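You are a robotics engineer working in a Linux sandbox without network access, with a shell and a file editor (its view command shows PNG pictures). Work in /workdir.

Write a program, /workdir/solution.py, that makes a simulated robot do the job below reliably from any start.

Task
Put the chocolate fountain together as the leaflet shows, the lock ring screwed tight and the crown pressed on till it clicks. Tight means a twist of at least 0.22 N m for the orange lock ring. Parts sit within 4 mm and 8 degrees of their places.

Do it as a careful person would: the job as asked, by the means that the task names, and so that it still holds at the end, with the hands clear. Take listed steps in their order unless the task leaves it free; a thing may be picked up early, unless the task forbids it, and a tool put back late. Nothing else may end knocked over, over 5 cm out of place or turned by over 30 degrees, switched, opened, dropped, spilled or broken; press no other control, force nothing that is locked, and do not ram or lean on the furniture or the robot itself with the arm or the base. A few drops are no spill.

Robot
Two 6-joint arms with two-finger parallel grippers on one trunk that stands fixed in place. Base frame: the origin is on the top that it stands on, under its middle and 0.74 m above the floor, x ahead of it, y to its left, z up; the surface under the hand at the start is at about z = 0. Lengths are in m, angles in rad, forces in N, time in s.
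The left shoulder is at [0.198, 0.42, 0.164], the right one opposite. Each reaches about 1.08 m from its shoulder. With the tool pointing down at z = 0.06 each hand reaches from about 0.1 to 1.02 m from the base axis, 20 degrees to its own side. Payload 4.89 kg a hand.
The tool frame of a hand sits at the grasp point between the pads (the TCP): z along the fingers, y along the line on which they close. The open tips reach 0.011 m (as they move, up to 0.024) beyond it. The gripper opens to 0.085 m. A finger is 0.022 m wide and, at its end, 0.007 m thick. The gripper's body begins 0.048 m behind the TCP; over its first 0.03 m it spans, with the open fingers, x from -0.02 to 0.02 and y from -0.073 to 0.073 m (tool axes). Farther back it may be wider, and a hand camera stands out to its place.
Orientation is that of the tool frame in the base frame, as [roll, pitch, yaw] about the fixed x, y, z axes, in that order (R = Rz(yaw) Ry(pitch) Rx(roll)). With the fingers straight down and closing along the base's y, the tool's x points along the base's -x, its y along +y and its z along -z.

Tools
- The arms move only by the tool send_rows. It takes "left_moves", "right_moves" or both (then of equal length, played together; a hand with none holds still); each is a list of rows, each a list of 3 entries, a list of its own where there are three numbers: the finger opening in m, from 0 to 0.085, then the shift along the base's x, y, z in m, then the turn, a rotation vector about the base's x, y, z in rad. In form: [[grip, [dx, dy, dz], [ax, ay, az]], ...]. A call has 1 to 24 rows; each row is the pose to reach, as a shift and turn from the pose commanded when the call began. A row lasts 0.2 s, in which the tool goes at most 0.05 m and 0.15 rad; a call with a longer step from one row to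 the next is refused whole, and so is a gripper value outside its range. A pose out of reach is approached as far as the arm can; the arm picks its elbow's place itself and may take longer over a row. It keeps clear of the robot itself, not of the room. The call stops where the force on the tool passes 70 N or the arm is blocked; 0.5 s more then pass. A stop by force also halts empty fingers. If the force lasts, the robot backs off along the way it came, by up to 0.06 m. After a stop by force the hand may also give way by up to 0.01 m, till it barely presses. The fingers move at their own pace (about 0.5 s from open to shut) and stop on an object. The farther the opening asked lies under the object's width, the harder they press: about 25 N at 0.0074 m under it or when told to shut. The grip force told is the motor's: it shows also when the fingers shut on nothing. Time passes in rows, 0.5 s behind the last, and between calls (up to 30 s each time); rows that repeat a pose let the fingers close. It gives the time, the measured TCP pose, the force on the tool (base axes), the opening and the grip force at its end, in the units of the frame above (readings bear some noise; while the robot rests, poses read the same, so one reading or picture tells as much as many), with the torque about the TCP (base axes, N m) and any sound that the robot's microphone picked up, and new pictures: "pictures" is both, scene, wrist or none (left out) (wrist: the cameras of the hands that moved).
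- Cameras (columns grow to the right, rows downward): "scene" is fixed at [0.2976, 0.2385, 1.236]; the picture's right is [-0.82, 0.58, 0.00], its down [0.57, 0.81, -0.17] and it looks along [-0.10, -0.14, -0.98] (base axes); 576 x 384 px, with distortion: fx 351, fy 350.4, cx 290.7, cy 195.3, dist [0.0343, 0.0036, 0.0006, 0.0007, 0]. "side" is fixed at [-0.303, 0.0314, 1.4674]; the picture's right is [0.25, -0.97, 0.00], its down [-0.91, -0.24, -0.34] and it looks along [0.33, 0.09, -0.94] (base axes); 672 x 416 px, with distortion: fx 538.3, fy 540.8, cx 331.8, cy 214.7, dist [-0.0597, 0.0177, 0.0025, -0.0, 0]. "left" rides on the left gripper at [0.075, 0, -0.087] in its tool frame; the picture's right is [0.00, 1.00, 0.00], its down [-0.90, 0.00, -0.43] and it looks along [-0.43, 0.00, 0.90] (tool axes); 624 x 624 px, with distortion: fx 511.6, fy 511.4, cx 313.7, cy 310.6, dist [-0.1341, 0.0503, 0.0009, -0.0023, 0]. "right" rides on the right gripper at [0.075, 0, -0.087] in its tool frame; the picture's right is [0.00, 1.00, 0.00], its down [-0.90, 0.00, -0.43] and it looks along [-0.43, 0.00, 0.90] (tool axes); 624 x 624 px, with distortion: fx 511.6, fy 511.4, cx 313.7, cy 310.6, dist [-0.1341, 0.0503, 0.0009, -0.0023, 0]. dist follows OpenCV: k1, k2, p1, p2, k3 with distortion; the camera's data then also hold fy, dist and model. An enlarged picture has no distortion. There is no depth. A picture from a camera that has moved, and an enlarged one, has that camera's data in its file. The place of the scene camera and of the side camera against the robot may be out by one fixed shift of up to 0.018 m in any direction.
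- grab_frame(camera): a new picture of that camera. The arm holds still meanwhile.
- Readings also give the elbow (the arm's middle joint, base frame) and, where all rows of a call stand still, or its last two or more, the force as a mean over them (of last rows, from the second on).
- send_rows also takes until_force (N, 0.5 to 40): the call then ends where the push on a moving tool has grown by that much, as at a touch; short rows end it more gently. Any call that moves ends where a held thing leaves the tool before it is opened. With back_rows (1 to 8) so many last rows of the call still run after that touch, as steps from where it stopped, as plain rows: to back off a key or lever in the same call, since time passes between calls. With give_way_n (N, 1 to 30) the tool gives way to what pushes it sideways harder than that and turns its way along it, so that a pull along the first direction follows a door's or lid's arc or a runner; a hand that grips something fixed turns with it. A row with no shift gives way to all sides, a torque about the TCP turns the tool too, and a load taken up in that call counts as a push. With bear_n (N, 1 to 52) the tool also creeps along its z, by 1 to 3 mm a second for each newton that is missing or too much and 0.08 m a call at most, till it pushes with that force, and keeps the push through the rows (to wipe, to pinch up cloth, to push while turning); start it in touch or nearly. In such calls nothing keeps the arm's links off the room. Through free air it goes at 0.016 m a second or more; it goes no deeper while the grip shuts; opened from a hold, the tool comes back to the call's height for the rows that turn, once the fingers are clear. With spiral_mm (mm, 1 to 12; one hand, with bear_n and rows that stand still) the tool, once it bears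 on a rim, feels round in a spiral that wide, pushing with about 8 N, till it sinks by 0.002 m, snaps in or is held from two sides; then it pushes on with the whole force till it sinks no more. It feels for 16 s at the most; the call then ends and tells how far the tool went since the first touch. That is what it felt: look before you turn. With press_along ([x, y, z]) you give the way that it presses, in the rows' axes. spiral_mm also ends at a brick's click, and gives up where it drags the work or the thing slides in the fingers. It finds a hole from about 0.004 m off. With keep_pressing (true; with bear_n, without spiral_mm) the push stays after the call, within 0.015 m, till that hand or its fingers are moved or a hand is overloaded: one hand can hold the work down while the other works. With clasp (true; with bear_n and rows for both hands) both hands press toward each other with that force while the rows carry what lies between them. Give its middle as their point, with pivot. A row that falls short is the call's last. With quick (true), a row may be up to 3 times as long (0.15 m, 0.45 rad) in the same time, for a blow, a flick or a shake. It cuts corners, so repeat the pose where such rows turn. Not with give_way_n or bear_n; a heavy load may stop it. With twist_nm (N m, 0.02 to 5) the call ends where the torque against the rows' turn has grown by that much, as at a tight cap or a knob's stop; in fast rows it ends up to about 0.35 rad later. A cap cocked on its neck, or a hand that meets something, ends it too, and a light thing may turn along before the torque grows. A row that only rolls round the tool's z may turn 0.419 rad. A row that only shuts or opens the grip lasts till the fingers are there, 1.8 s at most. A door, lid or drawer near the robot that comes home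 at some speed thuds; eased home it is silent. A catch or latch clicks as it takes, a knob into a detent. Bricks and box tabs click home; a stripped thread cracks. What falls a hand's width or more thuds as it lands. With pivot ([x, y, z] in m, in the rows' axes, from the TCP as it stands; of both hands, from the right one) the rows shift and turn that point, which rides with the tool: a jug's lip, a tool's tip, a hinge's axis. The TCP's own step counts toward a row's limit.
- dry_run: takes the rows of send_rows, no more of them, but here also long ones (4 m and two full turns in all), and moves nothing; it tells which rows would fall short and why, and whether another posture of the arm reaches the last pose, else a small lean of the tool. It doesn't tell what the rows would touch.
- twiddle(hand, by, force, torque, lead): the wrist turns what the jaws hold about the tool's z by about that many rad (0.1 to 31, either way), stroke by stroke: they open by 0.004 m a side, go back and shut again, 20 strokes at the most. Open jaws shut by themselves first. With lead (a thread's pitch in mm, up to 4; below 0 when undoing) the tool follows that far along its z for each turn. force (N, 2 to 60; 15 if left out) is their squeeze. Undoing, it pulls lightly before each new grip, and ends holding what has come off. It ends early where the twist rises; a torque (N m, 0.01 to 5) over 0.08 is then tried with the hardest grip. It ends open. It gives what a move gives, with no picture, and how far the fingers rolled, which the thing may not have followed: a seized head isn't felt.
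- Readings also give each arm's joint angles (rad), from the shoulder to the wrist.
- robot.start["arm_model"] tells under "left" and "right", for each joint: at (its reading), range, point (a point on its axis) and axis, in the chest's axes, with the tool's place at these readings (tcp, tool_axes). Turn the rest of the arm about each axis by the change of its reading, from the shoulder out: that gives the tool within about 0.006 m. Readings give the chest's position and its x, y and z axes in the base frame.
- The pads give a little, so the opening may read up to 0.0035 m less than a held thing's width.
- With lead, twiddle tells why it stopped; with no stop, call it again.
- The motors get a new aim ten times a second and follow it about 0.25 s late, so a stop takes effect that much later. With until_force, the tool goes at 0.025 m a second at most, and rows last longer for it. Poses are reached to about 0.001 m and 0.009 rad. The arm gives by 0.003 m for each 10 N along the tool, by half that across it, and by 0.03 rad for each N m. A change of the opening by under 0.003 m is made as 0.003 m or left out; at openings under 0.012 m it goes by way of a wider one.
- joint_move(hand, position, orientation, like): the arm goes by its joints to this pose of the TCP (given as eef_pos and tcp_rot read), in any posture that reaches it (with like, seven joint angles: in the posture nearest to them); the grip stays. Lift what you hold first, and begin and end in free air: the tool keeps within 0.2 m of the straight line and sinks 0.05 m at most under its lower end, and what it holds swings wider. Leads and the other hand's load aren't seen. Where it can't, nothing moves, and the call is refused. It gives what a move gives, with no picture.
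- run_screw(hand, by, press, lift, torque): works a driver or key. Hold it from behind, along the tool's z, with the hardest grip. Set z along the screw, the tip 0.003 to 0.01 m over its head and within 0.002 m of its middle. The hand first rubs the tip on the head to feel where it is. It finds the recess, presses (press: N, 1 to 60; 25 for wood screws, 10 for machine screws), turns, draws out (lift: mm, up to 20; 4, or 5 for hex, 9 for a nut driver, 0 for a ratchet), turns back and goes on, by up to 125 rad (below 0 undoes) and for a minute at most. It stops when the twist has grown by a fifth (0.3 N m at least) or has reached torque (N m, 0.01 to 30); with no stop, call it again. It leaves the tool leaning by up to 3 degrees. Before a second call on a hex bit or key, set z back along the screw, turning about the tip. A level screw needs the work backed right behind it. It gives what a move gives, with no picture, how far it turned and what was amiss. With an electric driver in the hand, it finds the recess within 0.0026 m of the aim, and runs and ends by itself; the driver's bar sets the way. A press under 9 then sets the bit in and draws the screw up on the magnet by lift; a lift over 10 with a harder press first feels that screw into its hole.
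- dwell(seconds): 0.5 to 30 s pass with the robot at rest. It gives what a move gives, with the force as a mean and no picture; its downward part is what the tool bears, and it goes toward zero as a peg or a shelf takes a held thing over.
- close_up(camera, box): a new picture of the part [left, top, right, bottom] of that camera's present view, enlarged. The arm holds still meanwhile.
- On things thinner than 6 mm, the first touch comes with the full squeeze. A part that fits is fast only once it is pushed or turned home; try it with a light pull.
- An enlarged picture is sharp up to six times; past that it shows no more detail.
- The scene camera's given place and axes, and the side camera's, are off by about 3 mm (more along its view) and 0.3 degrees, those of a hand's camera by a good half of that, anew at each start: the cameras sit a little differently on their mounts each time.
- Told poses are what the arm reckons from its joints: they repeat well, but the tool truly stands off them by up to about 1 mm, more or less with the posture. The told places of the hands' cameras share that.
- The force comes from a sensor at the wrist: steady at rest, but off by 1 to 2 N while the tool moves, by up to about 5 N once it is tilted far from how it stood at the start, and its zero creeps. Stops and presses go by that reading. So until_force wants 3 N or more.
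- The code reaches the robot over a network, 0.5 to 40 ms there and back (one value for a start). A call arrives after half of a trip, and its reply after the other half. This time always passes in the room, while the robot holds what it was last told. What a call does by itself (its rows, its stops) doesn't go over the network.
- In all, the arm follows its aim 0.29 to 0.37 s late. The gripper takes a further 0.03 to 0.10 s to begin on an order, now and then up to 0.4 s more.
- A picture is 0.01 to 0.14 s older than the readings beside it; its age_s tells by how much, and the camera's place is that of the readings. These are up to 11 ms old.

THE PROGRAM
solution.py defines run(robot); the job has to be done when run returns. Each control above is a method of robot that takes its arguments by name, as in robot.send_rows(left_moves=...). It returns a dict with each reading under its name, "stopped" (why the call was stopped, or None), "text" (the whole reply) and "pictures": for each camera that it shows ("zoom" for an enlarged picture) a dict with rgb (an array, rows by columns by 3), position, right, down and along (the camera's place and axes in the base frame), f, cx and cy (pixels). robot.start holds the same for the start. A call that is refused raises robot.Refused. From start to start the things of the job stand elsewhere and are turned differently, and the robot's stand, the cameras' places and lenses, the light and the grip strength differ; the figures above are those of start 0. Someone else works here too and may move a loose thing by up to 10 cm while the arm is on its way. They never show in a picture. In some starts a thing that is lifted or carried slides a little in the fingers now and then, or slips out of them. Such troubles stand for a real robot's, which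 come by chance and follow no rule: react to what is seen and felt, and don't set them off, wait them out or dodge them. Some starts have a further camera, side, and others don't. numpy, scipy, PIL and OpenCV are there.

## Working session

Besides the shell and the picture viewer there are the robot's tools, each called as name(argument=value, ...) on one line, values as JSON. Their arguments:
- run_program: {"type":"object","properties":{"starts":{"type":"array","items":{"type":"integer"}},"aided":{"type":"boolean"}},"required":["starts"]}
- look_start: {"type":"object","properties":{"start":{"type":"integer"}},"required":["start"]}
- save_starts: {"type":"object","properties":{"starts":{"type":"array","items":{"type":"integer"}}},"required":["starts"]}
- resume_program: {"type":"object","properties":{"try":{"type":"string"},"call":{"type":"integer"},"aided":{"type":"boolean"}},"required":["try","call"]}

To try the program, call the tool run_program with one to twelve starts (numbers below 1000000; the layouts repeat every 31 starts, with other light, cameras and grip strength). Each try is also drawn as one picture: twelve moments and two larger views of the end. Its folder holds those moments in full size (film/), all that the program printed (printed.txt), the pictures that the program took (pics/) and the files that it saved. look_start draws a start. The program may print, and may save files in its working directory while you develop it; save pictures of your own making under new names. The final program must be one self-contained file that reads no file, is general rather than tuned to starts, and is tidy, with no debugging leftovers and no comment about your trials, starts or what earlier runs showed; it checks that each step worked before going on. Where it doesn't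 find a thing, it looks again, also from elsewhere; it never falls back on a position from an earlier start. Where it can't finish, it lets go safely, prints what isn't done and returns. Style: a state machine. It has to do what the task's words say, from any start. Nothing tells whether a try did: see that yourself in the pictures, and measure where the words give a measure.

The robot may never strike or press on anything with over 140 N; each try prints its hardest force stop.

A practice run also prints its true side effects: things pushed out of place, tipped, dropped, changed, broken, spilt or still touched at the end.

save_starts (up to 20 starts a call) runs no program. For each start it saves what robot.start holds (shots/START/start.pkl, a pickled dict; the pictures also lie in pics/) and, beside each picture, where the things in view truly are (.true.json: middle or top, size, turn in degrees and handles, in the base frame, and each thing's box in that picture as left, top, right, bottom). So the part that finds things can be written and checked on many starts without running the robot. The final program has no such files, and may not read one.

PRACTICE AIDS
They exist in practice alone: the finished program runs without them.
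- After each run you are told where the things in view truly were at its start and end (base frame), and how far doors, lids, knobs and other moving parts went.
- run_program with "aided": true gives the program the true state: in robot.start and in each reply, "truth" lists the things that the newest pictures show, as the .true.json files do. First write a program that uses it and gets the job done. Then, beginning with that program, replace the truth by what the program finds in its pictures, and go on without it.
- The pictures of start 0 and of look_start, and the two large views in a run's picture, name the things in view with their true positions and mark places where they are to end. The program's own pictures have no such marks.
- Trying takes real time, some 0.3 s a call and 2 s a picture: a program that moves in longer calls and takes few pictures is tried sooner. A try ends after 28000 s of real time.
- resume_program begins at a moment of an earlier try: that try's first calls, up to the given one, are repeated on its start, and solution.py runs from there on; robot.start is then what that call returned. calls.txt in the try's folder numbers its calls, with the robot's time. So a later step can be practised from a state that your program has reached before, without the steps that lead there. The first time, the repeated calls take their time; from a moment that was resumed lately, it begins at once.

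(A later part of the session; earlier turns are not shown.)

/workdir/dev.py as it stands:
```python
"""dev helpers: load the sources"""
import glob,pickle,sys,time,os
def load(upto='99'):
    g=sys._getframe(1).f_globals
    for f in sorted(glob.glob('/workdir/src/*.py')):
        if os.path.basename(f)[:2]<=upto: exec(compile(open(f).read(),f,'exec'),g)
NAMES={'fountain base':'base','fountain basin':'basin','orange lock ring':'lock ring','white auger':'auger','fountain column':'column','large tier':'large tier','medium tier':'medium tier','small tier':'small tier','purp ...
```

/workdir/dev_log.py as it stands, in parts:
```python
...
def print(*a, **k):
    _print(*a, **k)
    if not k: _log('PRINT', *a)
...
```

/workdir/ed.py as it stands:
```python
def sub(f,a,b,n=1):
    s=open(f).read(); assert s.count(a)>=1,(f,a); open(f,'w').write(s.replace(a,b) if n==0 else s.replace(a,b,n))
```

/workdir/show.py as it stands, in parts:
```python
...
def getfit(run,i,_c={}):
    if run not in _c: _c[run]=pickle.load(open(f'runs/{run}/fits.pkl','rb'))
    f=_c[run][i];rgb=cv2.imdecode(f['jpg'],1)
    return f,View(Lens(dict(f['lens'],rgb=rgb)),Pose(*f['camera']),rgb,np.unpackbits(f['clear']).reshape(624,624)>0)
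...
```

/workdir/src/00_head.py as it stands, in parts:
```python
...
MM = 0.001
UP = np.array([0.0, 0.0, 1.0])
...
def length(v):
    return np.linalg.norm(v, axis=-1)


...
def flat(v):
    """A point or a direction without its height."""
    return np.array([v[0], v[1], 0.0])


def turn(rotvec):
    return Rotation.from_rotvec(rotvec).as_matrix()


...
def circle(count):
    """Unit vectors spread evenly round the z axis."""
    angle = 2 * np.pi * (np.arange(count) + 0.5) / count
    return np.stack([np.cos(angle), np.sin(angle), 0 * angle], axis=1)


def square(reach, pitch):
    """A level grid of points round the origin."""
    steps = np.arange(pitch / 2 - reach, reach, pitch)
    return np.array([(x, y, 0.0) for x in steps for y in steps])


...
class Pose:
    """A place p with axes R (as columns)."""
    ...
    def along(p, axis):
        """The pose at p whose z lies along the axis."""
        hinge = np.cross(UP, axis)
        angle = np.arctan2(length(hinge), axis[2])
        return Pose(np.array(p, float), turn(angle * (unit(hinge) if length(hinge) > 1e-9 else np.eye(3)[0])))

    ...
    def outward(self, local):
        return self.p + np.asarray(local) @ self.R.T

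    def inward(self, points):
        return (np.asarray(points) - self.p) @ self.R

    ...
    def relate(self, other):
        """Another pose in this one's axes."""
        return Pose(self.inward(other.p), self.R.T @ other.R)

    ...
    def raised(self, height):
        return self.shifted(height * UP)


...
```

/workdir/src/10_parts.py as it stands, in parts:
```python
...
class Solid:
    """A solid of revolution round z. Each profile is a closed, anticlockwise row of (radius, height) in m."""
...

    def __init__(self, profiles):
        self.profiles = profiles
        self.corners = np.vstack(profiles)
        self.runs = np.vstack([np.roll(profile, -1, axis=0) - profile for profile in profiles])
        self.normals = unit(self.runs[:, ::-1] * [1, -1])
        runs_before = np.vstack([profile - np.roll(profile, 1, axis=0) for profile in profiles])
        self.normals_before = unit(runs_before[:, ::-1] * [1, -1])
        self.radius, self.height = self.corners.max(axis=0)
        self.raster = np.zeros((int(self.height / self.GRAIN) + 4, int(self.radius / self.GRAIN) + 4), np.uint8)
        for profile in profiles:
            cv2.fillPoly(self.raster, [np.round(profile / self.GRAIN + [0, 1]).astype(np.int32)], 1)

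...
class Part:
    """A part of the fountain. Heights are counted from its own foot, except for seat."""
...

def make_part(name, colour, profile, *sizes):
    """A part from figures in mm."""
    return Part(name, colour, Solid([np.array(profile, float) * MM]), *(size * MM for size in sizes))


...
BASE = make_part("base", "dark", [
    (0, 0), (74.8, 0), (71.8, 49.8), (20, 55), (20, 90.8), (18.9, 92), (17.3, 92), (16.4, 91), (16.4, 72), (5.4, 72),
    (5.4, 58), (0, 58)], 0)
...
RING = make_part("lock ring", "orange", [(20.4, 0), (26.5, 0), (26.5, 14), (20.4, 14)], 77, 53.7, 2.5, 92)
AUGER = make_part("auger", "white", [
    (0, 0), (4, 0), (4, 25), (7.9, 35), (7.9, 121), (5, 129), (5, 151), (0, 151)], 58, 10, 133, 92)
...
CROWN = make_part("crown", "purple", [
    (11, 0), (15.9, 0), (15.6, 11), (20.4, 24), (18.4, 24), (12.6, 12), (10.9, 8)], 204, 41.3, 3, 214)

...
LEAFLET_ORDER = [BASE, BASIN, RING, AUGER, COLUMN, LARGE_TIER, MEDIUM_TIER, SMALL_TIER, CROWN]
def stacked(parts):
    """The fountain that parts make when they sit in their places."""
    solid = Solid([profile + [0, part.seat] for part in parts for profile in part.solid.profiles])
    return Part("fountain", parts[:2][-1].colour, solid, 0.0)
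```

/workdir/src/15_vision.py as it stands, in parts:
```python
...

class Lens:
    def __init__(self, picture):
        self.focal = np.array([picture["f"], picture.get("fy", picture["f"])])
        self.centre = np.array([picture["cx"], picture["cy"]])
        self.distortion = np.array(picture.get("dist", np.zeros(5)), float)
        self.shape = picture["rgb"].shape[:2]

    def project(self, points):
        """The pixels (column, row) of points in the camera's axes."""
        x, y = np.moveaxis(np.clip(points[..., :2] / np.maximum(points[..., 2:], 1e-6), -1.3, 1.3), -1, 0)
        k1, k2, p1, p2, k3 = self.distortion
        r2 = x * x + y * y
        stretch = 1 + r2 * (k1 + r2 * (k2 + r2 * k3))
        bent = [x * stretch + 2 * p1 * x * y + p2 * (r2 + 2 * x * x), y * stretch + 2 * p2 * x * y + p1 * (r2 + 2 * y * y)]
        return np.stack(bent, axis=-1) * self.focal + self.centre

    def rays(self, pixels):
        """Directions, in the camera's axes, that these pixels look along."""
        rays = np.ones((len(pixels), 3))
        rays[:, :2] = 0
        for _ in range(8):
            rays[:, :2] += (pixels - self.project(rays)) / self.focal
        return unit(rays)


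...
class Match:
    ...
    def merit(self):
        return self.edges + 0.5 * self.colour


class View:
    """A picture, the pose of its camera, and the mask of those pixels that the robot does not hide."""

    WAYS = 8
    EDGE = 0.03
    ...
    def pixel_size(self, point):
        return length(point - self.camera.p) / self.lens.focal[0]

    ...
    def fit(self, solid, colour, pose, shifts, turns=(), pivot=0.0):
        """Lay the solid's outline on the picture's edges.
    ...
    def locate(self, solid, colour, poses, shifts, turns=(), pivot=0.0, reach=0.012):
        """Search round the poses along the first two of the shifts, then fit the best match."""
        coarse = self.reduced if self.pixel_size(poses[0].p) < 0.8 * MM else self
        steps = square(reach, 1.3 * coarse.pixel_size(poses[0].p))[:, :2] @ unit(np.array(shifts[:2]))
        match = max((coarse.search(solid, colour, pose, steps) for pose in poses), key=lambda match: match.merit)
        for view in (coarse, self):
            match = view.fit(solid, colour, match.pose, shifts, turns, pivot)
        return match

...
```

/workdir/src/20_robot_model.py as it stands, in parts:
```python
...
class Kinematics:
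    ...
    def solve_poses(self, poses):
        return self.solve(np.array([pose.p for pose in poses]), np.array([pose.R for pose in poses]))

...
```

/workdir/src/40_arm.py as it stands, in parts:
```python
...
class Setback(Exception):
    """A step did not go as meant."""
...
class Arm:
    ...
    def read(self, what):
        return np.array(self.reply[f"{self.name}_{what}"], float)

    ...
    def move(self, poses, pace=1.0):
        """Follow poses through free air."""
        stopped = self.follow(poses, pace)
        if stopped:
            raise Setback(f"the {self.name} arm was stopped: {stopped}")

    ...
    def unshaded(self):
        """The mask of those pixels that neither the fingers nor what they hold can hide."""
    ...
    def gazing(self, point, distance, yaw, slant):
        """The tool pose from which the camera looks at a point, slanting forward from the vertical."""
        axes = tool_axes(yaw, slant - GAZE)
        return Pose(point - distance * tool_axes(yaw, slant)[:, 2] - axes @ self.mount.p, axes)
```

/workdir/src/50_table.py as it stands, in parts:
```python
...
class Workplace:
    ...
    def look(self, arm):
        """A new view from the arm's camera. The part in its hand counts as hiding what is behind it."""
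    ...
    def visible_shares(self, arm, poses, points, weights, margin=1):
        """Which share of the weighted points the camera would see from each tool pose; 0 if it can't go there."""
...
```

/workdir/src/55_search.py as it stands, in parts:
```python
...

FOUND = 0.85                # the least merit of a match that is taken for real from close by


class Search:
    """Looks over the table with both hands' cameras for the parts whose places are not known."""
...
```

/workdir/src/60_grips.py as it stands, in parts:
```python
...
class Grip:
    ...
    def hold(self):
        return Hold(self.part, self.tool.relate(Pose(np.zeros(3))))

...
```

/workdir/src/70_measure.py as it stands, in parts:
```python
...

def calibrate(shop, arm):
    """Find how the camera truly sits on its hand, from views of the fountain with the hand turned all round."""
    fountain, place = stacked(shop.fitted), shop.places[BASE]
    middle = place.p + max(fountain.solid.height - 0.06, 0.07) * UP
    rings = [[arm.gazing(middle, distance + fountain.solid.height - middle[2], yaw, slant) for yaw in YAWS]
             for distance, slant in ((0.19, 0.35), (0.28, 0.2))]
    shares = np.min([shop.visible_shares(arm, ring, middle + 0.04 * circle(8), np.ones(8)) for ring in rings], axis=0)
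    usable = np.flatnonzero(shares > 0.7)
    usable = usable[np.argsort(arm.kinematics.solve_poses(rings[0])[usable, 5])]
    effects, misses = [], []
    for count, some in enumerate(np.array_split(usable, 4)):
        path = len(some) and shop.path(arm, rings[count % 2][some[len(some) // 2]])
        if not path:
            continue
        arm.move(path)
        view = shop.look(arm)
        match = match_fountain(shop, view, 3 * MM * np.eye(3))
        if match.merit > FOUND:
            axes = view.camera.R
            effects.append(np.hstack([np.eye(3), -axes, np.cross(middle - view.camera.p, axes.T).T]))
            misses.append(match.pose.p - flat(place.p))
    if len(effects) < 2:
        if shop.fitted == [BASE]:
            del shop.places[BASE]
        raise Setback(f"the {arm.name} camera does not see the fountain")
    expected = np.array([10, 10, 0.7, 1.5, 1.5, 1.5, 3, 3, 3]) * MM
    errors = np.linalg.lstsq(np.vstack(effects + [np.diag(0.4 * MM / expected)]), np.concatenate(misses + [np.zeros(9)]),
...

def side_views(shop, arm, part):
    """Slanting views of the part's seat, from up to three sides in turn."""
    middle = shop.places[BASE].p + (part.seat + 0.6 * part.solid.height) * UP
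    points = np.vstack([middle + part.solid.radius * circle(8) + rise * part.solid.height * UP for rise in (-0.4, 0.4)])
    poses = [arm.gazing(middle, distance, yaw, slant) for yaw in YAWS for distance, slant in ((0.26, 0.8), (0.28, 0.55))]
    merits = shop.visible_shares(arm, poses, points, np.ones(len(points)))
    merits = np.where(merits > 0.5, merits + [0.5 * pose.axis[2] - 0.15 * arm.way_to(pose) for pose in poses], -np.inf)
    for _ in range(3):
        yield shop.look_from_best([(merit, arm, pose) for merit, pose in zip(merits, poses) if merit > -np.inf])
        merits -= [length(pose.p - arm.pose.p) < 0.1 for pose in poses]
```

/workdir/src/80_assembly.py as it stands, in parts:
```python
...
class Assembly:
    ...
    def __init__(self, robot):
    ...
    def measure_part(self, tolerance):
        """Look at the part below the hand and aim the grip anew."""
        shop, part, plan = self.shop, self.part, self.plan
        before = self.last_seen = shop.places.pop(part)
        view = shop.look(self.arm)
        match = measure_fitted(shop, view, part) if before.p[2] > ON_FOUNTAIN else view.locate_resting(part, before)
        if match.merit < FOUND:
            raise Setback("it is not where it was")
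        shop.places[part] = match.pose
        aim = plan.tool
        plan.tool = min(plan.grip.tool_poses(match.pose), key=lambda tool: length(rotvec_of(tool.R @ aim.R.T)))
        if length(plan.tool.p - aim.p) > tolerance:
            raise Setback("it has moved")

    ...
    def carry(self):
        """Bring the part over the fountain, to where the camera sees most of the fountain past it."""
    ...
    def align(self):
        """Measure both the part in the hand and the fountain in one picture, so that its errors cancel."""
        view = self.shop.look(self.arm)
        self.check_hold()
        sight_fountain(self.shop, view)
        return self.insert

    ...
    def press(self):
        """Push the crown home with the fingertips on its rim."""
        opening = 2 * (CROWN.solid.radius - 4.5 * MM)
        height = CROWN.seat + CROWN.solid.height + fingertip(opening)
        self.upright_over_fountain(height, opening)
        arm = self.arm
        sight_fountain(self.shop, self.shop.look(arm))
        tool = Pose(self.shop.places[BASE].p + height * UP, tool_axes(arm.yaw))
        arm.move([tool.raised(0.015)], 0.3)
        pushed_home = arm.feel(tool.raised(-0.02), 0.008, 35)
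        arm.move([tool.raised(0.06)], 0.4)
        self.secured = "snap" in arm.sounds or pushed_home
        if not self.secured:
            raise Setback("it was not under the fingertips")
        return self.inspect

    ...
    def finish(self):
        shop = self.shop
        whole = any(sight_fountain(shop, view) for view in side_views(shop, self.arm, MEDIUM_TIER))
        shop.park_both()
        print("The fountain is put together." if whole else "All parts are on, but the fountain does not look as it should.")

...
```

```bash
cd /workdir; for r in runs/018* runs/020*; do grep -h "fit#.*measure_hold crown" $r/log.txt | head -2 | sed "s|^|$(basename $r) |" | cut -c1-170; done; grep -h "== approach crown" runs/018*/log.txt runs/020*/log.txt | cut -c1-120; python show.py 020_start135:78 020_start135:79 020_start141:68 020_start29:64 020_start134:60f 020_start135:77
```

```text
018_start1    fit#61 measure_hold crown e=0.61 c=0.65 d=0.27 p=[237.1  66.9 233.3] moved=[-0.   0.2 -0. ] lean=0.1 true_err [ 0.1 -0.1  0.3] tilt 0
018_start1    fit#62 measure_hold crown e=0.48 c=0.56 d=0.47 p=[237.   68.4 238. ] moved=[-0.1  1.7  4.6] lean=2.0 true_err [0.1 1.  5. ] tilt 0
018_start10    fit#56 measure_hold crown e=0.53 c=0.86 d=0.26 p=[262.7 221.8 233.9] moved=[-0.1  0.   0.2] lean=0.3 true_err [ 0.6 -0.3 -0.1] tilt 1
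018_start10    fit#57 measure_hold crown e=0.61 c=0.86 d=0.31 p=[262.3 222.  234.6] moved=[-0.5  0.2  0.9] lean=0.9 true_err [ 0.1 -0.   0.6] tilt 1
018_start18    fit#64 measure_hold crown e=0.59 c=0.73 d=0.26 p=[343.1  14.6 234.1] moved=[-0.1  0.2  0.1] lean=0.2 true_err [0.1 0.6 0.1] tilt 0
018_start18    fit#65 measure_hold crown e=0.45 c=0.52 d=0.39 p=[342.9  15.6 231.2] moved=[-0.3  1.3 -2.8] lean=7.4 true_err [ 0.3  0.1 -2.9] tilt 0
018_start21    fit#65 measure_hold crown e=0.53 c=0.86 d=0.27 p=[479.7 122.9 234. ] moved=[-0.1  0.   0. ] lean=0.2 true_err [ 0.6 -0.1  0. ] tilt 0
018_start21    fit#66 measure_hold crown e=0.55 c=0.86 d=0.37 p=[479.7 123.  233.9] moved=[-0.1  0.1 -0.1] lean=0.4 true_err [ 0.6 -0.  -0.1] tilt 0
018_start29    fit#67 measure_hold crown e=0.51 c=0.62 d=0.26 p=[ 25.3 172.5 234.2] moved=[ 0.3 -0.1  0.2] lean=0.2 true_err [ 0.3 -0.5  0.2] tilt 0
018_start29    fit#68 measure_hold crown e=0.60 c=0.64 d=0.33 p=[ 25.3 172.2 235.7] moved=[ 0.2 -0.4  1.7] lean=0.7 true_err [ 0.2 -0.8  1.7] tilt 0
020_start127    fit#62 measure_hold crown e=0.43 c=0.94 d=0.26 p=[335.6 -19.9 234.2] moved=[-0.2 -0.2  0.2] lean=0.4 true_err [0.5 0.1 0.2] tilt 1
020_start127    fit#63 measure_hold crown e=0.43 c=0.97 d=0.39 p=[336.1 -19.9 234. ] moved=[ 0.3 -0.2  0. ] lean=1.1 true_err [ 0.9 -0.   0. ] tilt 1
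020_start132    fit#61 measure_hold crown e=0.47 c=0.58 d=0.28 p=[398.1 184.8 234. ] moved=[-0.1 -0.2  0.2] lean=0.3 true_err [ 0.1 -0.1  0. ] tilt 0
020_start132    fit#62 measure_hold crown e=0.49 c=0.59 d=0.40 p=[397.8 184.3 233.1] moved=[-0.3 -0.7 -0.7] lean=0.6 true_err [-0.2 -0.6 -0.9] tilt 0
020_start134    fit#66 measure_hold crown e=0.48 c=0.61 d=0.26 p=[213.1 230.7 263.5] moved=[-0.3  0.   0. ] lean=0.3 true_err [-0.9 -0.3 -0.5] tilt 0
020_start134    fit#67 measure_hold crown e=0.51 c=0.56 d=0.36 p=[212.7 230.8 263. ] moved=[-0.7  0.1 -0.5] lean=0.9 true_err [-1.1 -0.2 -1. ] tilt 0
020_start135    fit#79 measure_hold crown e=0.25 c=0.83 d=0.30 p=[371.3 -33.6 234.6] moved=[ 0.5 -0.5  0.3] lean=0.0 true_err [ 1.3  0.4 -1.4] tilt 5
020_start135    fit#80 measure_hold crown e=0.27 c=0.71 d=0.44 p=[370.4 -32.7 238.1] moved=[-0.4  0.4  3.9] lean=0.7 true_err [0.5 1.2 2.1] tilt 5
020_start141    fit#68 measure_hold crown e=0.27 c=0.76 d=0.30 p=[403.4 127.7 233.9] moved=[ 0.4 -0.2  0.3] lean=0.1 true_err [ 0.4  1.7 -1.1] tilt 7
020_start141    fit#69 measure_hold crown e=0.27 c=0.72 d=0.44 p=[402.4 127.9 236.3] moved=[-0.6  0.   2.7] lean=3.9 true_err [-1.2  2.3  1.2] tilt 7
020_start148    fit#66 measure_hold crown e=0.60 c=0.53 d=0.27 p=[343.1  -8.9 234.3] moved=[ 0.1  0.1 -0. ] lean=0.2 true_err [ 0.1 -0.9  0.3] tilt 0
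020_start148    fit#67 measure_hold crown e=0.64 c=0.59 d=0.37 p=[343.3  -9.3 233.4] moved=[ 0.3 -0.3 -0.9] lean=0.9 true_err [ 0.3 -1.1 -0.6] tilt 0
020_start29    fit#64 measure_hold crown e=0.50 c=0.58 d=0.27 p=[ 74.5 140.5 234.8] moved=[0.  0.1 0.2] lean=0.4 true_err [ 0.5 -0.5 -0.2] tilt 1
020_start29    fit#65 measure_hold crown e=0.50 c=0.62 d=0.40 p=[ 74.7 139.1 231.4] moved=[ 0.2 -1.3 -3.2] lean=6.5 true_err [ 0.6 -0.5 -3.7] tilt 1
== approach crown t=491.5 call=185 cpu=37 left tilt -18 gap 0.012 at [0.077 0.231 0.028] spot None
== approach crown t=464.0 call=169 cpu=36 left tilt -9 gap 0.012 at [0.431 0.269 0.027] spot None
== approach crown t=514.5 call=200 cpu=41 left tilt -28 gap 0.012 at [0.151 0.259 0.028] spot None
== approach crown t=530.0 call=198 cpu=42 left tilt -9 gap 0.012 at [0.498 0.263 0.027] spot None
== approach crown t=547.6 call=207 cpu=59 left tilt -37 gap 0.012 at [0.453 0.243 0.027] spot None
== approach crown t=464.9 call=169 cpu=47 right tilt -9 gap 0.012 at [ 0.47  -0.067  0.027] spot None
== approach crown t=466.0 call=166 cpu=49 left tilt -9 gap 0.012 at [0.233 0.21  0.027] spot None
== approach crown t=530.1 call=193 cpu=56 right tilt -9 gap 0.012 at [0.425 0.266 0.027] spot None
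== approach crown t=627.6 call=245 cpu=68 left tilt -9 gap 0.012 at [0.122 0.156 0.027] spot None
== approach crown t=552.2 call=204 cpu=61 left tilt -9 gap 0.012 at [0.359 0.552 0.027] spot None
== approach crown t=496.2 call=185 cpu=50 left tilt -18 gap 0.012 at [0.25  0.406 0.028] spot None
== approach crown t=551.2 call=196 cpu=56 right tilt -9 gap 0.012 at [0.454 0.248 0.027] spot None
```

View /workdir/m.png

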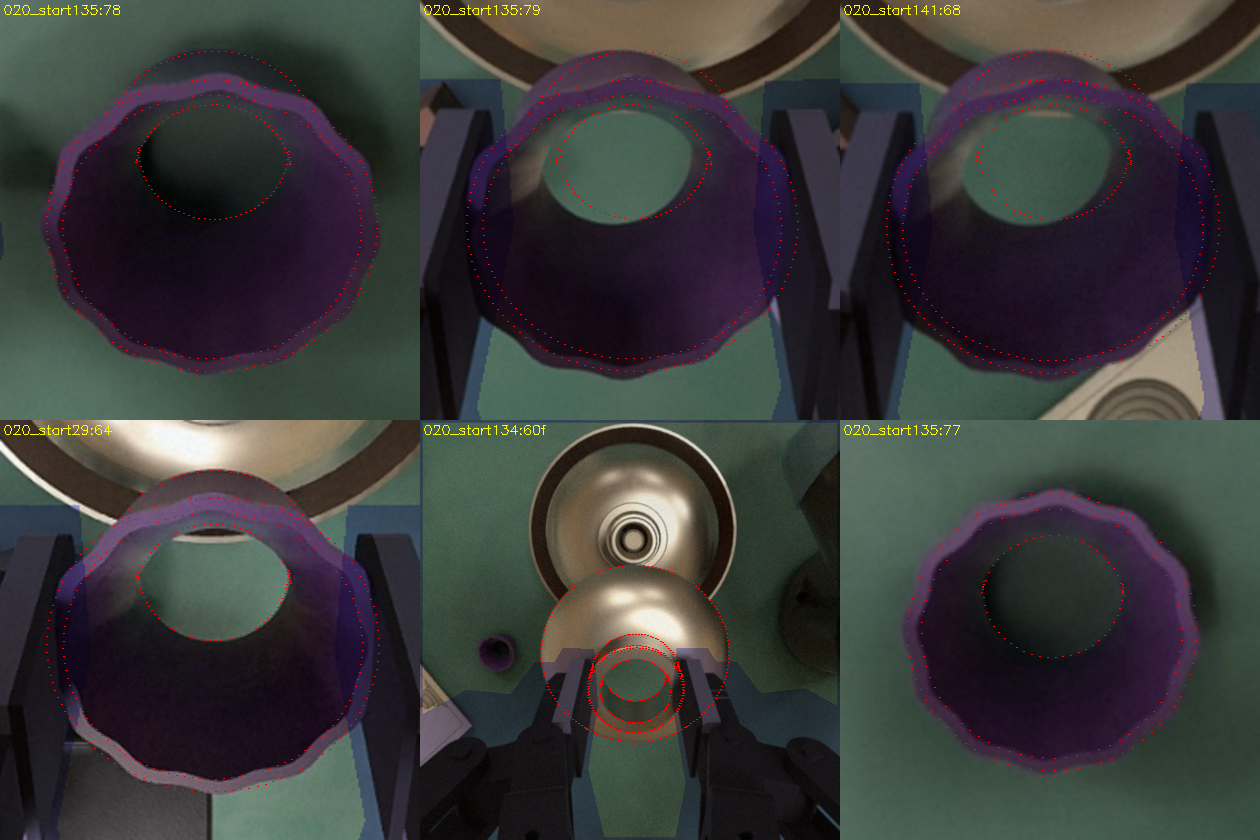

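```bash
cd /workdir; cat plan_m.txt | grep NONE | cut -c1-260; cat fake.py; cat dev.py
```

```text
 3 | bas l-18 | loc l -9 | aug l +9 | col NONE [ 0.148 -0.249] | lar r-37 | med r -9 | sma r-28 | cro r -9 70s 3
19 | bas r -9 | loc r -9 | aug r +9 | col NONE [0.104 0.006] | lar r-37 | med r -9 | sma r -9 | cro l-28 58s 4
18 | col r+60 1.0/0.0 via [0.5 0. ] | bas r -9 | loc NONE [0.117 0.028] | aug r +9 | col r +9 | lar r-37 | med r -9 | sma r-28 1.0/0.0 | cro l -9 69s 4
 1 | bas l-18 | loc l-18 | aug l +9 | col NONE [ 0.22  -0.257] | lar l-37 | med l -9 | sma l-18 | cro l-18 81s 5
16 | bas NONE [0.162 0.018] | loc l -9 | aug l +9 | col l +9 | lar r-37 | med r -9 | sma r -9 | cro r -9 33s 5
"""kinematics-only stand-in for the robot (dev): moves exactly, checks the row limits"""
import numpy as np,pickle,copy
from scipy.spatial.transform import Rotation as Rot
class Fake:
    class Refused(Exception): pass
    def __init__(s,start,Kin):
        s.start=pickle.load(open(f'/workdir/shots/{start}/start.pkl','rb'));s.r=dict(s.start);s.t=0;s.calls=0
        s.K={h:Kin(s.start['arm_model'][h]) for h in('left','right')}
    def send_rows(s,left_moves=None,right_moves=None,**kw):
        h='left' if left_moves else 'right';rows=left_moves or right_moves;assert 1<=len(rows)<=24
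        d=np.array([[0,0,0]]+[r[1] for r in rows]);w=Rot.from_rotvec([[0,0,0]]+[r[2] for r in rows])
        assert np.linalg.norm(np.diff(d,axis=0),axis=1).max()<=.05 and (w[1:]*w[:-1].inv()).magnitude().max()<=.15,(np.linalg.norm(np.diff(d,axis=0),axis=1).max(),(w[1:]*w[:-1].inv()).magnitude().max())
        r=s.r=dict(s.r);p=np.array(r[h+'_eef_pos'])+d;R=w*Rot.from_euler('xyz',r[h+'_tcp_rot'])
        q=s.K[h].solve(p,R.as_matrix())
        if np.isnan(q[1:]).any(): print('   FAKE: NaN rows',np.isnan(q[:,0]).astype(int))
        r[h+'_eef_pos']=p[-1].tolist();r[h+'_tcp_rot']=R[-1].as_euler('xyz').tolist();r[h+'_joint angles']=np.insert(q[-1],2,0).tolist()
        r[h+'_grip_width']=rows[-1][0];r['stopped']=None;s.t+=.2*len(rows)+.5;r['time']=s.t;s.calls+=1
        if kw.get('pictures'): r=s.grab_frame(h)
        return r
    def grab_frame(s,camera):
        r=dict(s.r);pic=dict(s.start['pictures'][camera]);pic['rgb']=np.full((624,624,3),(70,110,95),np.uint8);r['pictures']={camera:pic};return r
"""dev helpers: load the sources"""
import glob,pickle,sys,time,os
def load(upto='99'):
    g=sys._getframe(1).f_globals
    for f in sorted(glob.glob('/workdir/src/*.py')):
        if os.path.basename(f)[:2]<=upto: exec(compile(open(f).read(),f,'exec'),g)
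NAMES={'fountain base':'base','fountain basin':'basin','orange lock ring':'lock ring','white auger':'auger','fountain column':'column','large tier':'large tier','medium tier':'medium tier','small tier':'small tier','purple crown':'crown'}
```

```bash
cd /workdir; cp -r src snap/src5; python - <<'E'
from ed import sub
# roughness
sub('src/10_parts.py','''    def __init__(self, profiles):
        self.profiles = profiles
''','''    def __init__(self, profiles, ripple=0.0):
        """The ripple tells how far the real shape strays from a round one."""
        self.profiles, self.ripple = profiles, ripple
''')
sub('src/10_parts.py','''def make_part(name, colour, profile, *sizes):
    """A part from figures in mm."""
    return Part(name, colour, Solid([np.array(profile, float) * MM]), *(size * MM for size in sizes))''',
'''def make_part(name, colour, profile, *sizes, ripple=0.0):
    """A part from figures in mm."""
    return Part(name, colour, Solid([np.array(profile, float) * MM], ripple * MM), *(size * MM for size in sizes))''')
sub('src/10_parts.py','''(12.6, 12), (10.9, 8)], 204, 41.3, 3, 214)''','''(12.6, 12), (10.9, 8)], 204, 41.3, 3, 214, ripple=0.7)''')
sub('src/15_vision.py','''        for view in (coarse, self):
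            match = view.fit(solid, colour, match.pose, shifts, turns, pivot)''','''        for view in (coarse, self if solid.ripple < 2 * self.pixel_size(poses[0].p) else coarse):
            match = view.fit(solid, colour, match.pose, shifts, turns, pivot)''')
sub('src/15_vision.py','''        return self.edges + 0.5 * self.colour
''','''        return self.edges + 0.5 * self.colour

    @property
    def confirms(self):
        """Is it good enough for a thing that was expected about there?"""
        return self.merit > FOUND or self.edges > 0.6
''')
sub('src/15_vision.py','''class Lens:''','''FOUND = 0.85                # the least merit of a match that is taken for real from close by


class Lens:''')
sub('src/55_search.py','''FOUND = 0.85                # the least merit of a match that is taken for real from close by


''','')
sub('src/80_assembly.py','''        if match.merit < FOUND:
            raise Setback("it is not where it was")''','''        if not match.confirms:
            raise Setback("it is not where it was")''')
sub('src/80_assembly.py','''        view = shop.look(arm)
        sight_fountain(shop, view)
        ring = measure_fitted(shop, view, RING)
        if ring.merit < FOUND:''','''        ring = measure_fitted(shop, shop.look(arm), RING)
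        if not ring.confirms:''')
sub('src/80_assembly.py','''            if match.merit < FOUND:
                continue''','''            if not match.confirms:
                continue''')
import re
s=open('src/70_measure.py').read()
a=s.index('def calibrate');b=s.index('def side_views')
s=s[:a]+'''def views_all_round(shop, arm, middle, least_distance):
    """Up to four views of a point, from near and far, with the hand turned differently for each."""
    poses = [arm.gazing(middle, least_distance + more, yaw, slant)
             for yaw in YAWS for more, slant in ((0.0, 0.35), (0.09, 0.2), (0.04, 0.65))]
    usable = np.flatnonzero(shop.visible_shares(arm, poses, middle + 0.04 * circle(8), np.ones(8)) > 0.7)
    usable = usable[np.argsort(arm.kinematics.solve_poses(poses)[usable, 5])]
    for count, sector in enumerate(np.array_split(usable, 4)):
        ranks = np.abs(np.arange(len(sector)) - len(sector) / 2) + len(sector) * (sector % 3 != count % 2)
        path = next(filter(None, (shop.path(arm, poses[i]) for i in sector[np.argsort(ranks)][:3])), None)
        if path:
            arm.move(path)
            yield shop.look(arm)


def calibrate(shop, arm):
    """Find how the camera truly sits on its hand, from views of the fountain with the hand turned all round."""
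    height, place = stacked(shop.fitted).solid.height, shop.places[BASE]
    middle = place.p + max(height - 0.06, 0.07) * UP
    expected = np.array([10, 10, 0.7, 1.5, 1.5, 1.5, 3, 3, 3]) * MM
    effects, misses, blind = [np.diag(0.4 * MM / expected)], [np.zeros(9)], 0
    for view in views_all_round(shop, arm, middle, 0.19 + height - middle[2]):
        match = match_fountain(shop, view, shop.fitted, 3 * MM * np.eye(3))
        if match.merit > FOUND:
            axes = view.camera.R
            effects.append(np.hstack([np.eye(3), -axes, np.cross(middle - view.camera.p, axes.T).T]))
            misses.append(match.pose.p - flat(place.p))
        else:
            blind += 1
    if blind >= len(effects):
        if shop.fitted == [BASE]:
            del shop.places[BASE]
        raise Setback(f"the {arm.name} camera does not see the fountain")
    errors = np.linalg.lstsq(np.vstack(effects), np.concatenate(misses), rcond=None)[0]
    shop.places[BASE] = Pose(flat(place.p + errors[:3]))
    arm.mount = arm.mount.carry(Pose(errors[3:6], turn(errors[6:])))
    arm.calibrated = True


def measure_hold(arm):
    """Match the part in the hand in the last picture. It may have slid along the pads and turned between them."""
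    part, pose, view = arm.hold.part, arm.held_pose, arm.view(arm.unshaded())
    x, y, z = arm.pose.R.T
    sideways = np.cross(y, pose.axis)
    by_its_rim = part is CROWN              # then it can also rock from side to side
    pivot = part.solid.height if by_its_rim else pose.inward(arm.pose.outward(0.01 * UP))[2]
    shifts, turns = np.array([x, z, 0.15 * y]) * MM, np.array([0.015 * y, (0.1 if by_its_rim else 0.003) * sideways])

    def swung(pose, axis, most):
        hinge = pose.outward(pivot * UP)
        angles = np.arange(0, most, 1.2 * MM / max(part.solid.radius, part.solid.height))
        spins = [turn(angle * axis) for angle in np.r_[angles, -angles[1:]]]
        return [Pose(hinge + spin @ (pose.p - hinge), spin @ pose.R) for spin in spins]

    poses = swung(pose, sideways, 0.22) if by_its_rim else [pose]
    unmoved = view.locate(part.solid, part.colour, poses, 0.4 * shifts, 0.4 * turns, pivot, reach=0.7 * MM)
    poses = swung(unmoved.pose if by_its_rim else pose, y, 0.3)
    moved = view.locate(part.solid, part.colour, poses, 3 * shifts, 3 * turns, pivot, reach=0.01)
    return moved if moved.edges > unmoved.edges + (0.06 if moved.doubt < 0.8 * MM else 0.25) else unmoved


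def match_fountain(shop, view, parts, shifts):
    """Match the fountain that these parts make. If it turns out to stand elsewhere, that is a setback."""
    fountain, place = stacked(parts), shop.places[BASE]
    match = view.locate(fountain.solid, fountain.colour, [place], shifts)
    if match.edges < 0.55:
        elsewhere = view.locate(fountain.solid, fountain.colour, [place], shifts, reach=0.11)
        if elsewhere.edges > match.edges + 0.2 and elsewhere.merit > FOUND:
            match = elsewhere
    if match.edges > 0.5 and length(flat(match.pose.p - place.p)) > 0.012:
        shop.places[BASE] = Pose(flat(match.pose.p))
        raise Setback("the fountain has moved")
    return match


def sight_fountain(shop, view, parts):
    """Update the fountain's place from a view. Tells whether it showed well enough for that."""
    match = match_fountain(shop, view, parts, np.diag([2, 2, 0.3]) * MM)
    clear = match.edges > 0.55 and match.doubt < 0.8 * MM
    if clear:
        shop.places[BASE] = Pose(flat(match.pose.p))
    return clear


def measure_fitted(shop, view, part):
    """Match a part that is expected on the fountain: in its seat, leaning there, or hanging somewhere above it."""
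    if not sight_fountain(shop, view, shop.fitted + [part]):
        sight_fountain(shop, view, shop.fitted)
    seat = shop.places[BASE].raised(part.seat)
    poses = [seat.raised(rise) for rise in np.arange(0, part.mouth - part.seat + 0.004, 1.5 * MM)]
    if part is AUGER:
        poses += [Pose.along(seat.p, UP + slope) for slope in square(0.12, 0.01) if length(slope) < 0.12]
    return view.locate(part.solid, part.colour, poses, np.diag([0.4, 0.4, 2]) * MM, 0.015 * np.eye(3)[:2], reach=1.5 * MM)


'''+s[b:]
open('src/70_measure.py','w').write(s)
sub('src/80_assembly.py','sight_fountain(self.shop, view)\n','sight_fountain(self.shop, view, self.shop.fitted)\n')
sub('src/80_assembly.py','sight_fountain(self.shop, self.shop.look(arm))','sight_fountain(self.shop, self.shop.look(arm), LEAFLET_ORDER)')
sub('src/80_assembly.py','any(sight_fountain(shop, view) for','any(sight_fountain(shop, view, shop.fitted) for')
E
cat > t_hold.py <<'E'
"""re-run measure_hold on logged pictures: t_hold.py name runs..."""
from show import *
load('70')
P={p.name:p for p in LEAFLET_ORDER}
name=sys.argv[1];part=P[name]
class A: pass
MOUNT=Pose(np.array([.075,0,-.087]),Rotation.from_matrix(np.array([[0,1,0],[-.9,0,-.43],[-.43,0,.9]]).T).as_matrix())
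for r in sorted(sum((glob.glob(f'runs/{p}*') for p in sys.argv[2:]),[])):
    r=r[5:]
    if not os.path.exists(f'runs/{r}/fits.pkl'): continue
    F=pickle.load(open(f'runs/{r}/fits.pkl','rb'))
    for i in [i for i,f in enumerate(F) if f['who']=='measure_hold' and f['name']==name][::2][:3]:
        f,v=getfit(r,i);a=A();a.hold=A();a.hold.part=part;a.held_pose=Pose(*f['first']);a.view=lambda c:v;a.unshaded=lambda:0
        a.pose=v.camera.carry(MOUNT.relate(Pose(np.zeros(3))))
        t=time.time();m=measure_hold(a)
        print(r,i,f['truth']['tilt'],f"e={m.edges:.2f} c={m.colour:.2f} d={m.doubt*1000:.1f} {((m.pose.outward(part.solid.height/2*UP)-f['truth']['centre'])*1000).round(1)} lean {np.degrees(m.pose.lean):.1f} {time.time()-t:.1f}s")
E
sed -i 's/^def load(upto=.99.):/def load(upto="99"):/' dev.py; python t_hold.py crown 018 020
```

```text
018_start1 61 0 e=0.73 c=0.50 d=0.4 [ 0.  -0.1  0.4] lean 0.5 0.1s
018_start10 56 1 e=0.77 c=0.81 d=0.4 [ 0.6 -0.3 -0.3] lean 0.4 0.1s
018_start18 64 0 e=0.88 c=0.67 d=0.4 [0.1 0.6 0. ] lean 0.2 0.1s
018_start21 65 0 e=0.77 c=0.75 d=0.4 [ 0.5 -0.1 -0. ] lean 0.8 0.1s
018_start29 67 0 e=0.92 c=0.56 d=0.4 [ 0.3 -0.6  0.1] lean 0.9 0.1s
020_start127 62 1 e=0.81 c=0.89 d=0.4 [0.8 0.  0.1] lean 1.4 0.1s
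020_start132 61 0 e=0.76 c=0.53 d=0.4 [ 0.1 -0.1 -0. ] lean 0.1 0.1s
020_start134 66 0 e=0.81 c=0.53 d=0.4 [-0.8 -0.1 -0.4] lean 0.5 0.1s
020_start135 79 5 e=0.79 c=0.76 d=0.4 [ 0.6 -0.5 -1.1] lean 5.4 0.1s
020_start135 81 5 e=0.79 c=0.76 d=0.4 [ 0.  -1.2 -1.4] lean 5.4 0.1s
020_start135 83 5 e=0.80 c=0.76 d=0.4 [ 0.4 -0.4 -1.1] lean 5.5 0.1s
020_start141 68 7 e=0.79 c=0.86 d=0.4 [-0.   0.5 -0.9] lean 6.1 0.1s
020_start141 70 7 e=0.80 c=0.83 d=0.4 [-0.1 -0.2 -1. ] lean 6.2 0.1s
020_start141 72 7 e=0.79 c=0.84 d=0.4 [ 0.1 -0.3 -1.2] lean 6.8 0.1s
020_start148 66 0 e=0.90 c=0.44 d=0.4 [ 0.2 -0.8  0.3] lean 1.2 0.1s
020_start29 64 1 e=0.84 c=0.58 d=0.4 [ 0.7 -0.6 -0.4] lean 1.2 0.1s
```

```bash
cd /workdir; cat > t_fit.py <<'E'
"""re-run measure_fitted on logged pictures"""
from show import *
load('70')
P={p.name:p for p in LEAFLET_ORDER}
class A: pass
for r in sorted(sum((glob.glob(f'runs/{p}*') for p in sys.argv[1:]),[])):
    r=r[5:]
    if not os.path.exists(f'runs/{r}/fits.pkl'): continue
    F=pickle.load(open(f'runs/{r}/fits.pkl','rb'));line=r
    for i in [i for i,f in enumerate(F) if f['who']=='measure_fitted']:
        f,v=getfit(r,i);part=P[f['name']];s=A();b=flat(f['first'][0]);s.places={BASE:Pose(b)};s.fitted=LEAFLET_ORDER[:LEAFLET_ORDER.index(part)]
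        try: m=measure_fitted(s,v,part)
        except Setback as e: line+=f' | {e}';continue
        err=(m.pose.outward(part.solid.height/2*UP)-f['truth']['centre'])*1000 if f['truth'] else np.zeros(3)+99
        if m.edges<.65 or np.abs(err).max()>1.6 or length(s.places[BASE].p-b)>.0015: line+=f"\n   {i} {part.name} e={m.edges:.2f} c={m.colour:.2f} {err.round(1)} lean {np.degrees(m.pose.lean):.1f}/{f['truth'] and f['truth']['tilt']} shift {((s.places[BASE].p-b)*1000).round(1)[:2]}"
    print(line)
E
python t_fit.py 018 020
```

```text
018_start1
   18 lock ring e=0.34 c=0.47 [-0.5 -0.1  6.6] lean 0.1/0 shift [-0.4  0.9]
018_start10
   18 lock ring e=0.46 c=0.72 [-0.   0.1  8.7] lean 0.3/0 shift [-0.4  0.2]
   36 large tier e=0.45 c=0.63 [0.  0.  6.4] lean 0.5/0 shift [0.4 0. ]
018_start18
   16 lock ring e=0.41 c=0.51 [ 0.3 -0.4  5.1] lean 0.2/0 shift [ 0. -0.]
   54 medium tier e=0.48 c=0.55 [-0.9 -0.9  2.1] lean 2.6/0 shift [-0.3 -0.4]
   60 small tier e=0.50 c=0.60 [-0.5 -1.4  1. ] lean 0.6/0 shift [0.2 0.1]
018_start21
   17 lock ring e=0.44 c=0.50 [-0.1 -0.4  5.4] lean 0.7/0 shift [0.4 0.1]
   24 lock ring e=0.43 c=0.37 [ 0.1 -0.4  6.7] lean 0.3/0 shift [-0.7  0.2]
   30 auger e=0.63 c=0.29 [ 1.4 -0.9 -0.7] lean 6.6/7 shift [ 0.6 -0.1]
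018_start26
018_start29
   48 large tier e=0.57 c=0.51 [-1.1  0.8  3.8] lean 1.3/1 shift [-0.1  0.1]
020_start124
   20 lock ring e=0.77 c=0.57 [-0.5  0.5  0.6] lean 0.7/0 shift [-1.7  1.4]
020_start127
   20 lock ring e=0.86 c=0.52 [-0.2 -0.1 -0.5] lean 0.3/0 shift [-0.2  1.6]
020_start132
   26 auger e=0.38 c=0.20 [-0.8 -0.1 32. ] lean 0.4/0 shift [0.2 0.1]
   27 auger e=0.69 c=0.31 [-0.2 -0.7 -1.9] lean 0.2/0 shift [0.2 0. ]
020_start134
   22 lock ring e=0.35 c=0.74 [-0.9  0.2  9.6] lean 0.1/0 shift [-0.5  0.8]
   51 medium tier e=0.63 c=0.34 [-0.6  0.2  1.9] lean 0.3/1 shift [-0. -0.]
   52 medium tier e=0.49 c=0.47 [-0.5  0.3  3.1] lean 1.9/1 shift [0.  0.1]
   62 small tier e=0.61 c=0.39 [-0.8 -0.4  1.7] lean 0.2/1 shift [-0.4 -0.3]
   69 crown e=0.64 c=0.32 [-0.8  0.2 -0.1] lean 0.5/0 shift [0.2 0.3]
020_start135
   24 lock ring e=0.40 c=0.37 [-0.4  0.1  6.3] lean 0.5/0 shift [-0.8  1.1]
   25 lock ring e=0.31 c=0.34 [-1.  -0.2  7.1] lean 0.3/0 shift [-0.9  0.8]
   69 medium tier e=0.65 c=0.50 [-0.3 -0.3  1.4] lean 0.2/0 shift [0.3 0.6]
020_start140
   18 lock ring e=0.44 c=0.49 [ 0.1 -0.4  5.5] lean 0.4/0 shift [-0.5  1.2]
020_start141
   23 lock ring e=0.36 c=0.59 [-0.7 -0.1  5.3] lean 0.4/0 shift [-0.4  0.2]
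   45 large tier e=0.60 c=0.50 [-1.1 -0.   1.4] lean 1.2/1 shift [ 0.4 -0.3]
   46 large tier e=0.64 c=0.53 [-0.7  0.2  0.2] lean 1.4/1 shift [ 0.2 -0.6]
020_start148
   22 lock ring e=0.36 c=0.39 [ 0.6 -0.6  7.9] lean 0.1/0 shift [-0.5 -0.4]
   23 lock ring e=0.27 c=0.30 [ 0.  -0.2  8.1] lean 0.2/0 shift [-1.4 -0. ]
   24 lock ring e=0.85 c=0.57 [ 0.8 -1.3 -0.3] lean 0.6/0 shift [-1.  -1.2]
020_start151
   19 lock ring e=0.35 c=0.37 [-0.7 -0.3  7.7] lean 0.3/0 shift [-0.3  0.3]
020_start154
   21 lock ring e=0.81 c=0.59 [0.7 0.5 0.2] lean 1.0/0 shift [-1.   1.1]
   22 lock ring e=0.87 c=0.57 [ 0.3  0.3 -0.4] lean 0.5/0 shift [-1.4  1.2]
   23 lock ring e=0.39 c=0.41 [0.7 0.  7.1] lean 0.3/0 shift [-0.9  0.8]
   29 auger e=0.67 c=0.67 [ 0.6 -1.6  0.4] lean 0.7/0 shift [-0.1 -0.2]
   44 large tier e=0.69 c=0.70 [0.4 0.3 1.5] lean 1.1/1 shift [ 2.4 -2.4]
   45 large tier e=0.72 c=0.54 [0.3 1.1 1. ] lean 1.0/1 shift [ 1.7 -2. ]
   46 large tier e=0.68 c=0.59 [ 1.  -0.   0.8] lean 0.1/1 shift [ 2.2 -2.4]
   47 large tier e=0.72 c=1.00 [1.5 0.6 1.5] lean 0.4/1 shift [ 2.4 -2.4]
   48 large tier e=0.39 c=-0.18 [ 1.4 -0.4 19.9] lean 1.5/1 shift [ 2.  -2.8]
   49 large tier e=0.70 c=0.75 [0.5 0.5 1.5] lean 1.3/1 shift [ 2.5 -2.3]
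   50 large tier e=0.68 c=0.68 [0.7 1.2 0.7] lean 1.3/1 shift [ 2.1 -1.8]
   51 large tier e=0.69 c=0.64 [0.8 0.3 0.9] lean 0.4/1 shift [ 2.2 -2. ]
   53 large tier e=0.67 c=0.62 [1.1 0.  0.9] lean 0.1/1 shift [ 2.3 -2.3]
   54 large tier e=0.70 c=0.75 [0.6 0.2 1.5] lean 1.1/1 shift [ 2.6 -2.4]
   55 large tier e=0.70 c=0.66 [0.7 1.1 0.8] lean 1.0/1 shift [ 2.2 -2. ]
   56 large tier e=0.69 c=0.51 [0.8 1.  0.3] lean 1.0/1 shift [ 2.2 -1.8]
   57 large tier e=0.68 c=0.51 [0.3 1.2 1.6] lean 0.9/1 shift [ 2. -2.]
   58 large tier e=0.68 c=0.57 [1.  0.3 0.7] lean 0.4/1 shift [ 2.1 -2.3]
   60 large tier e=0.66 c=0.64 [ 1.1 -0.1  0.8] lean 0.2/1 shift [ 2.3 -2.4]
   61 large tier e=0.72 c=0.73 [0.1 0.1 1.4] lean 1.2/1 shift [ 2.1 -2.7]
   62 large tier e=0.70 c=0.64 [0.8 1.1 0.9] lean 1.0/1 shift [ 2.2 -2. ]
   63 large tier e=0.69 c=0.54 [0.8 0.8 0.2] lean 1.1/1 shift [ 2.2 -2. ]
   64 large tier e=0.68 c=0.58 [0.4 1.3 1.6] lean 0.9/1 shift [ 2.  -1.9]
   65 large tier e=0.67 c=0.67 [ 0.9 -0.2  1.2] lean 0.6/1 shift [ 2.5 -2.4]
020_start26
   15 lock ring e=0.37 c=0.50 [-0.1 -0.5  5. ] lean 1.1/0 shift [-0.1 -0.3]
020_start29
   23 lock ring e=0.44 c=0.53 [-0.1 -1.6  7.4] lean 0.2/0 shift [ 0.  -1.3]
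   26 lock ring e=0.37 c=0.45 [ 0.5 -0.6 11.2] lean 0.3/0 shift [0.5 0.3]
   54 medium tier e=0.31 c=0.41 [-0.5 -0.9  7.9] lean 0.4/1 shift [ 0.3 -0.2]
   61 small tier e=0.82 c=0.38 [-0.6 -1.6  0.9] lean 0.5/0 shift [ 0.  -0.6]
```

```bash
cd /workdir; python show.py 018_start10:18 020_start29:26 020_start148:23 018_start10:36 020_start29:54 020_start132:26
```

```text
(no output)
```

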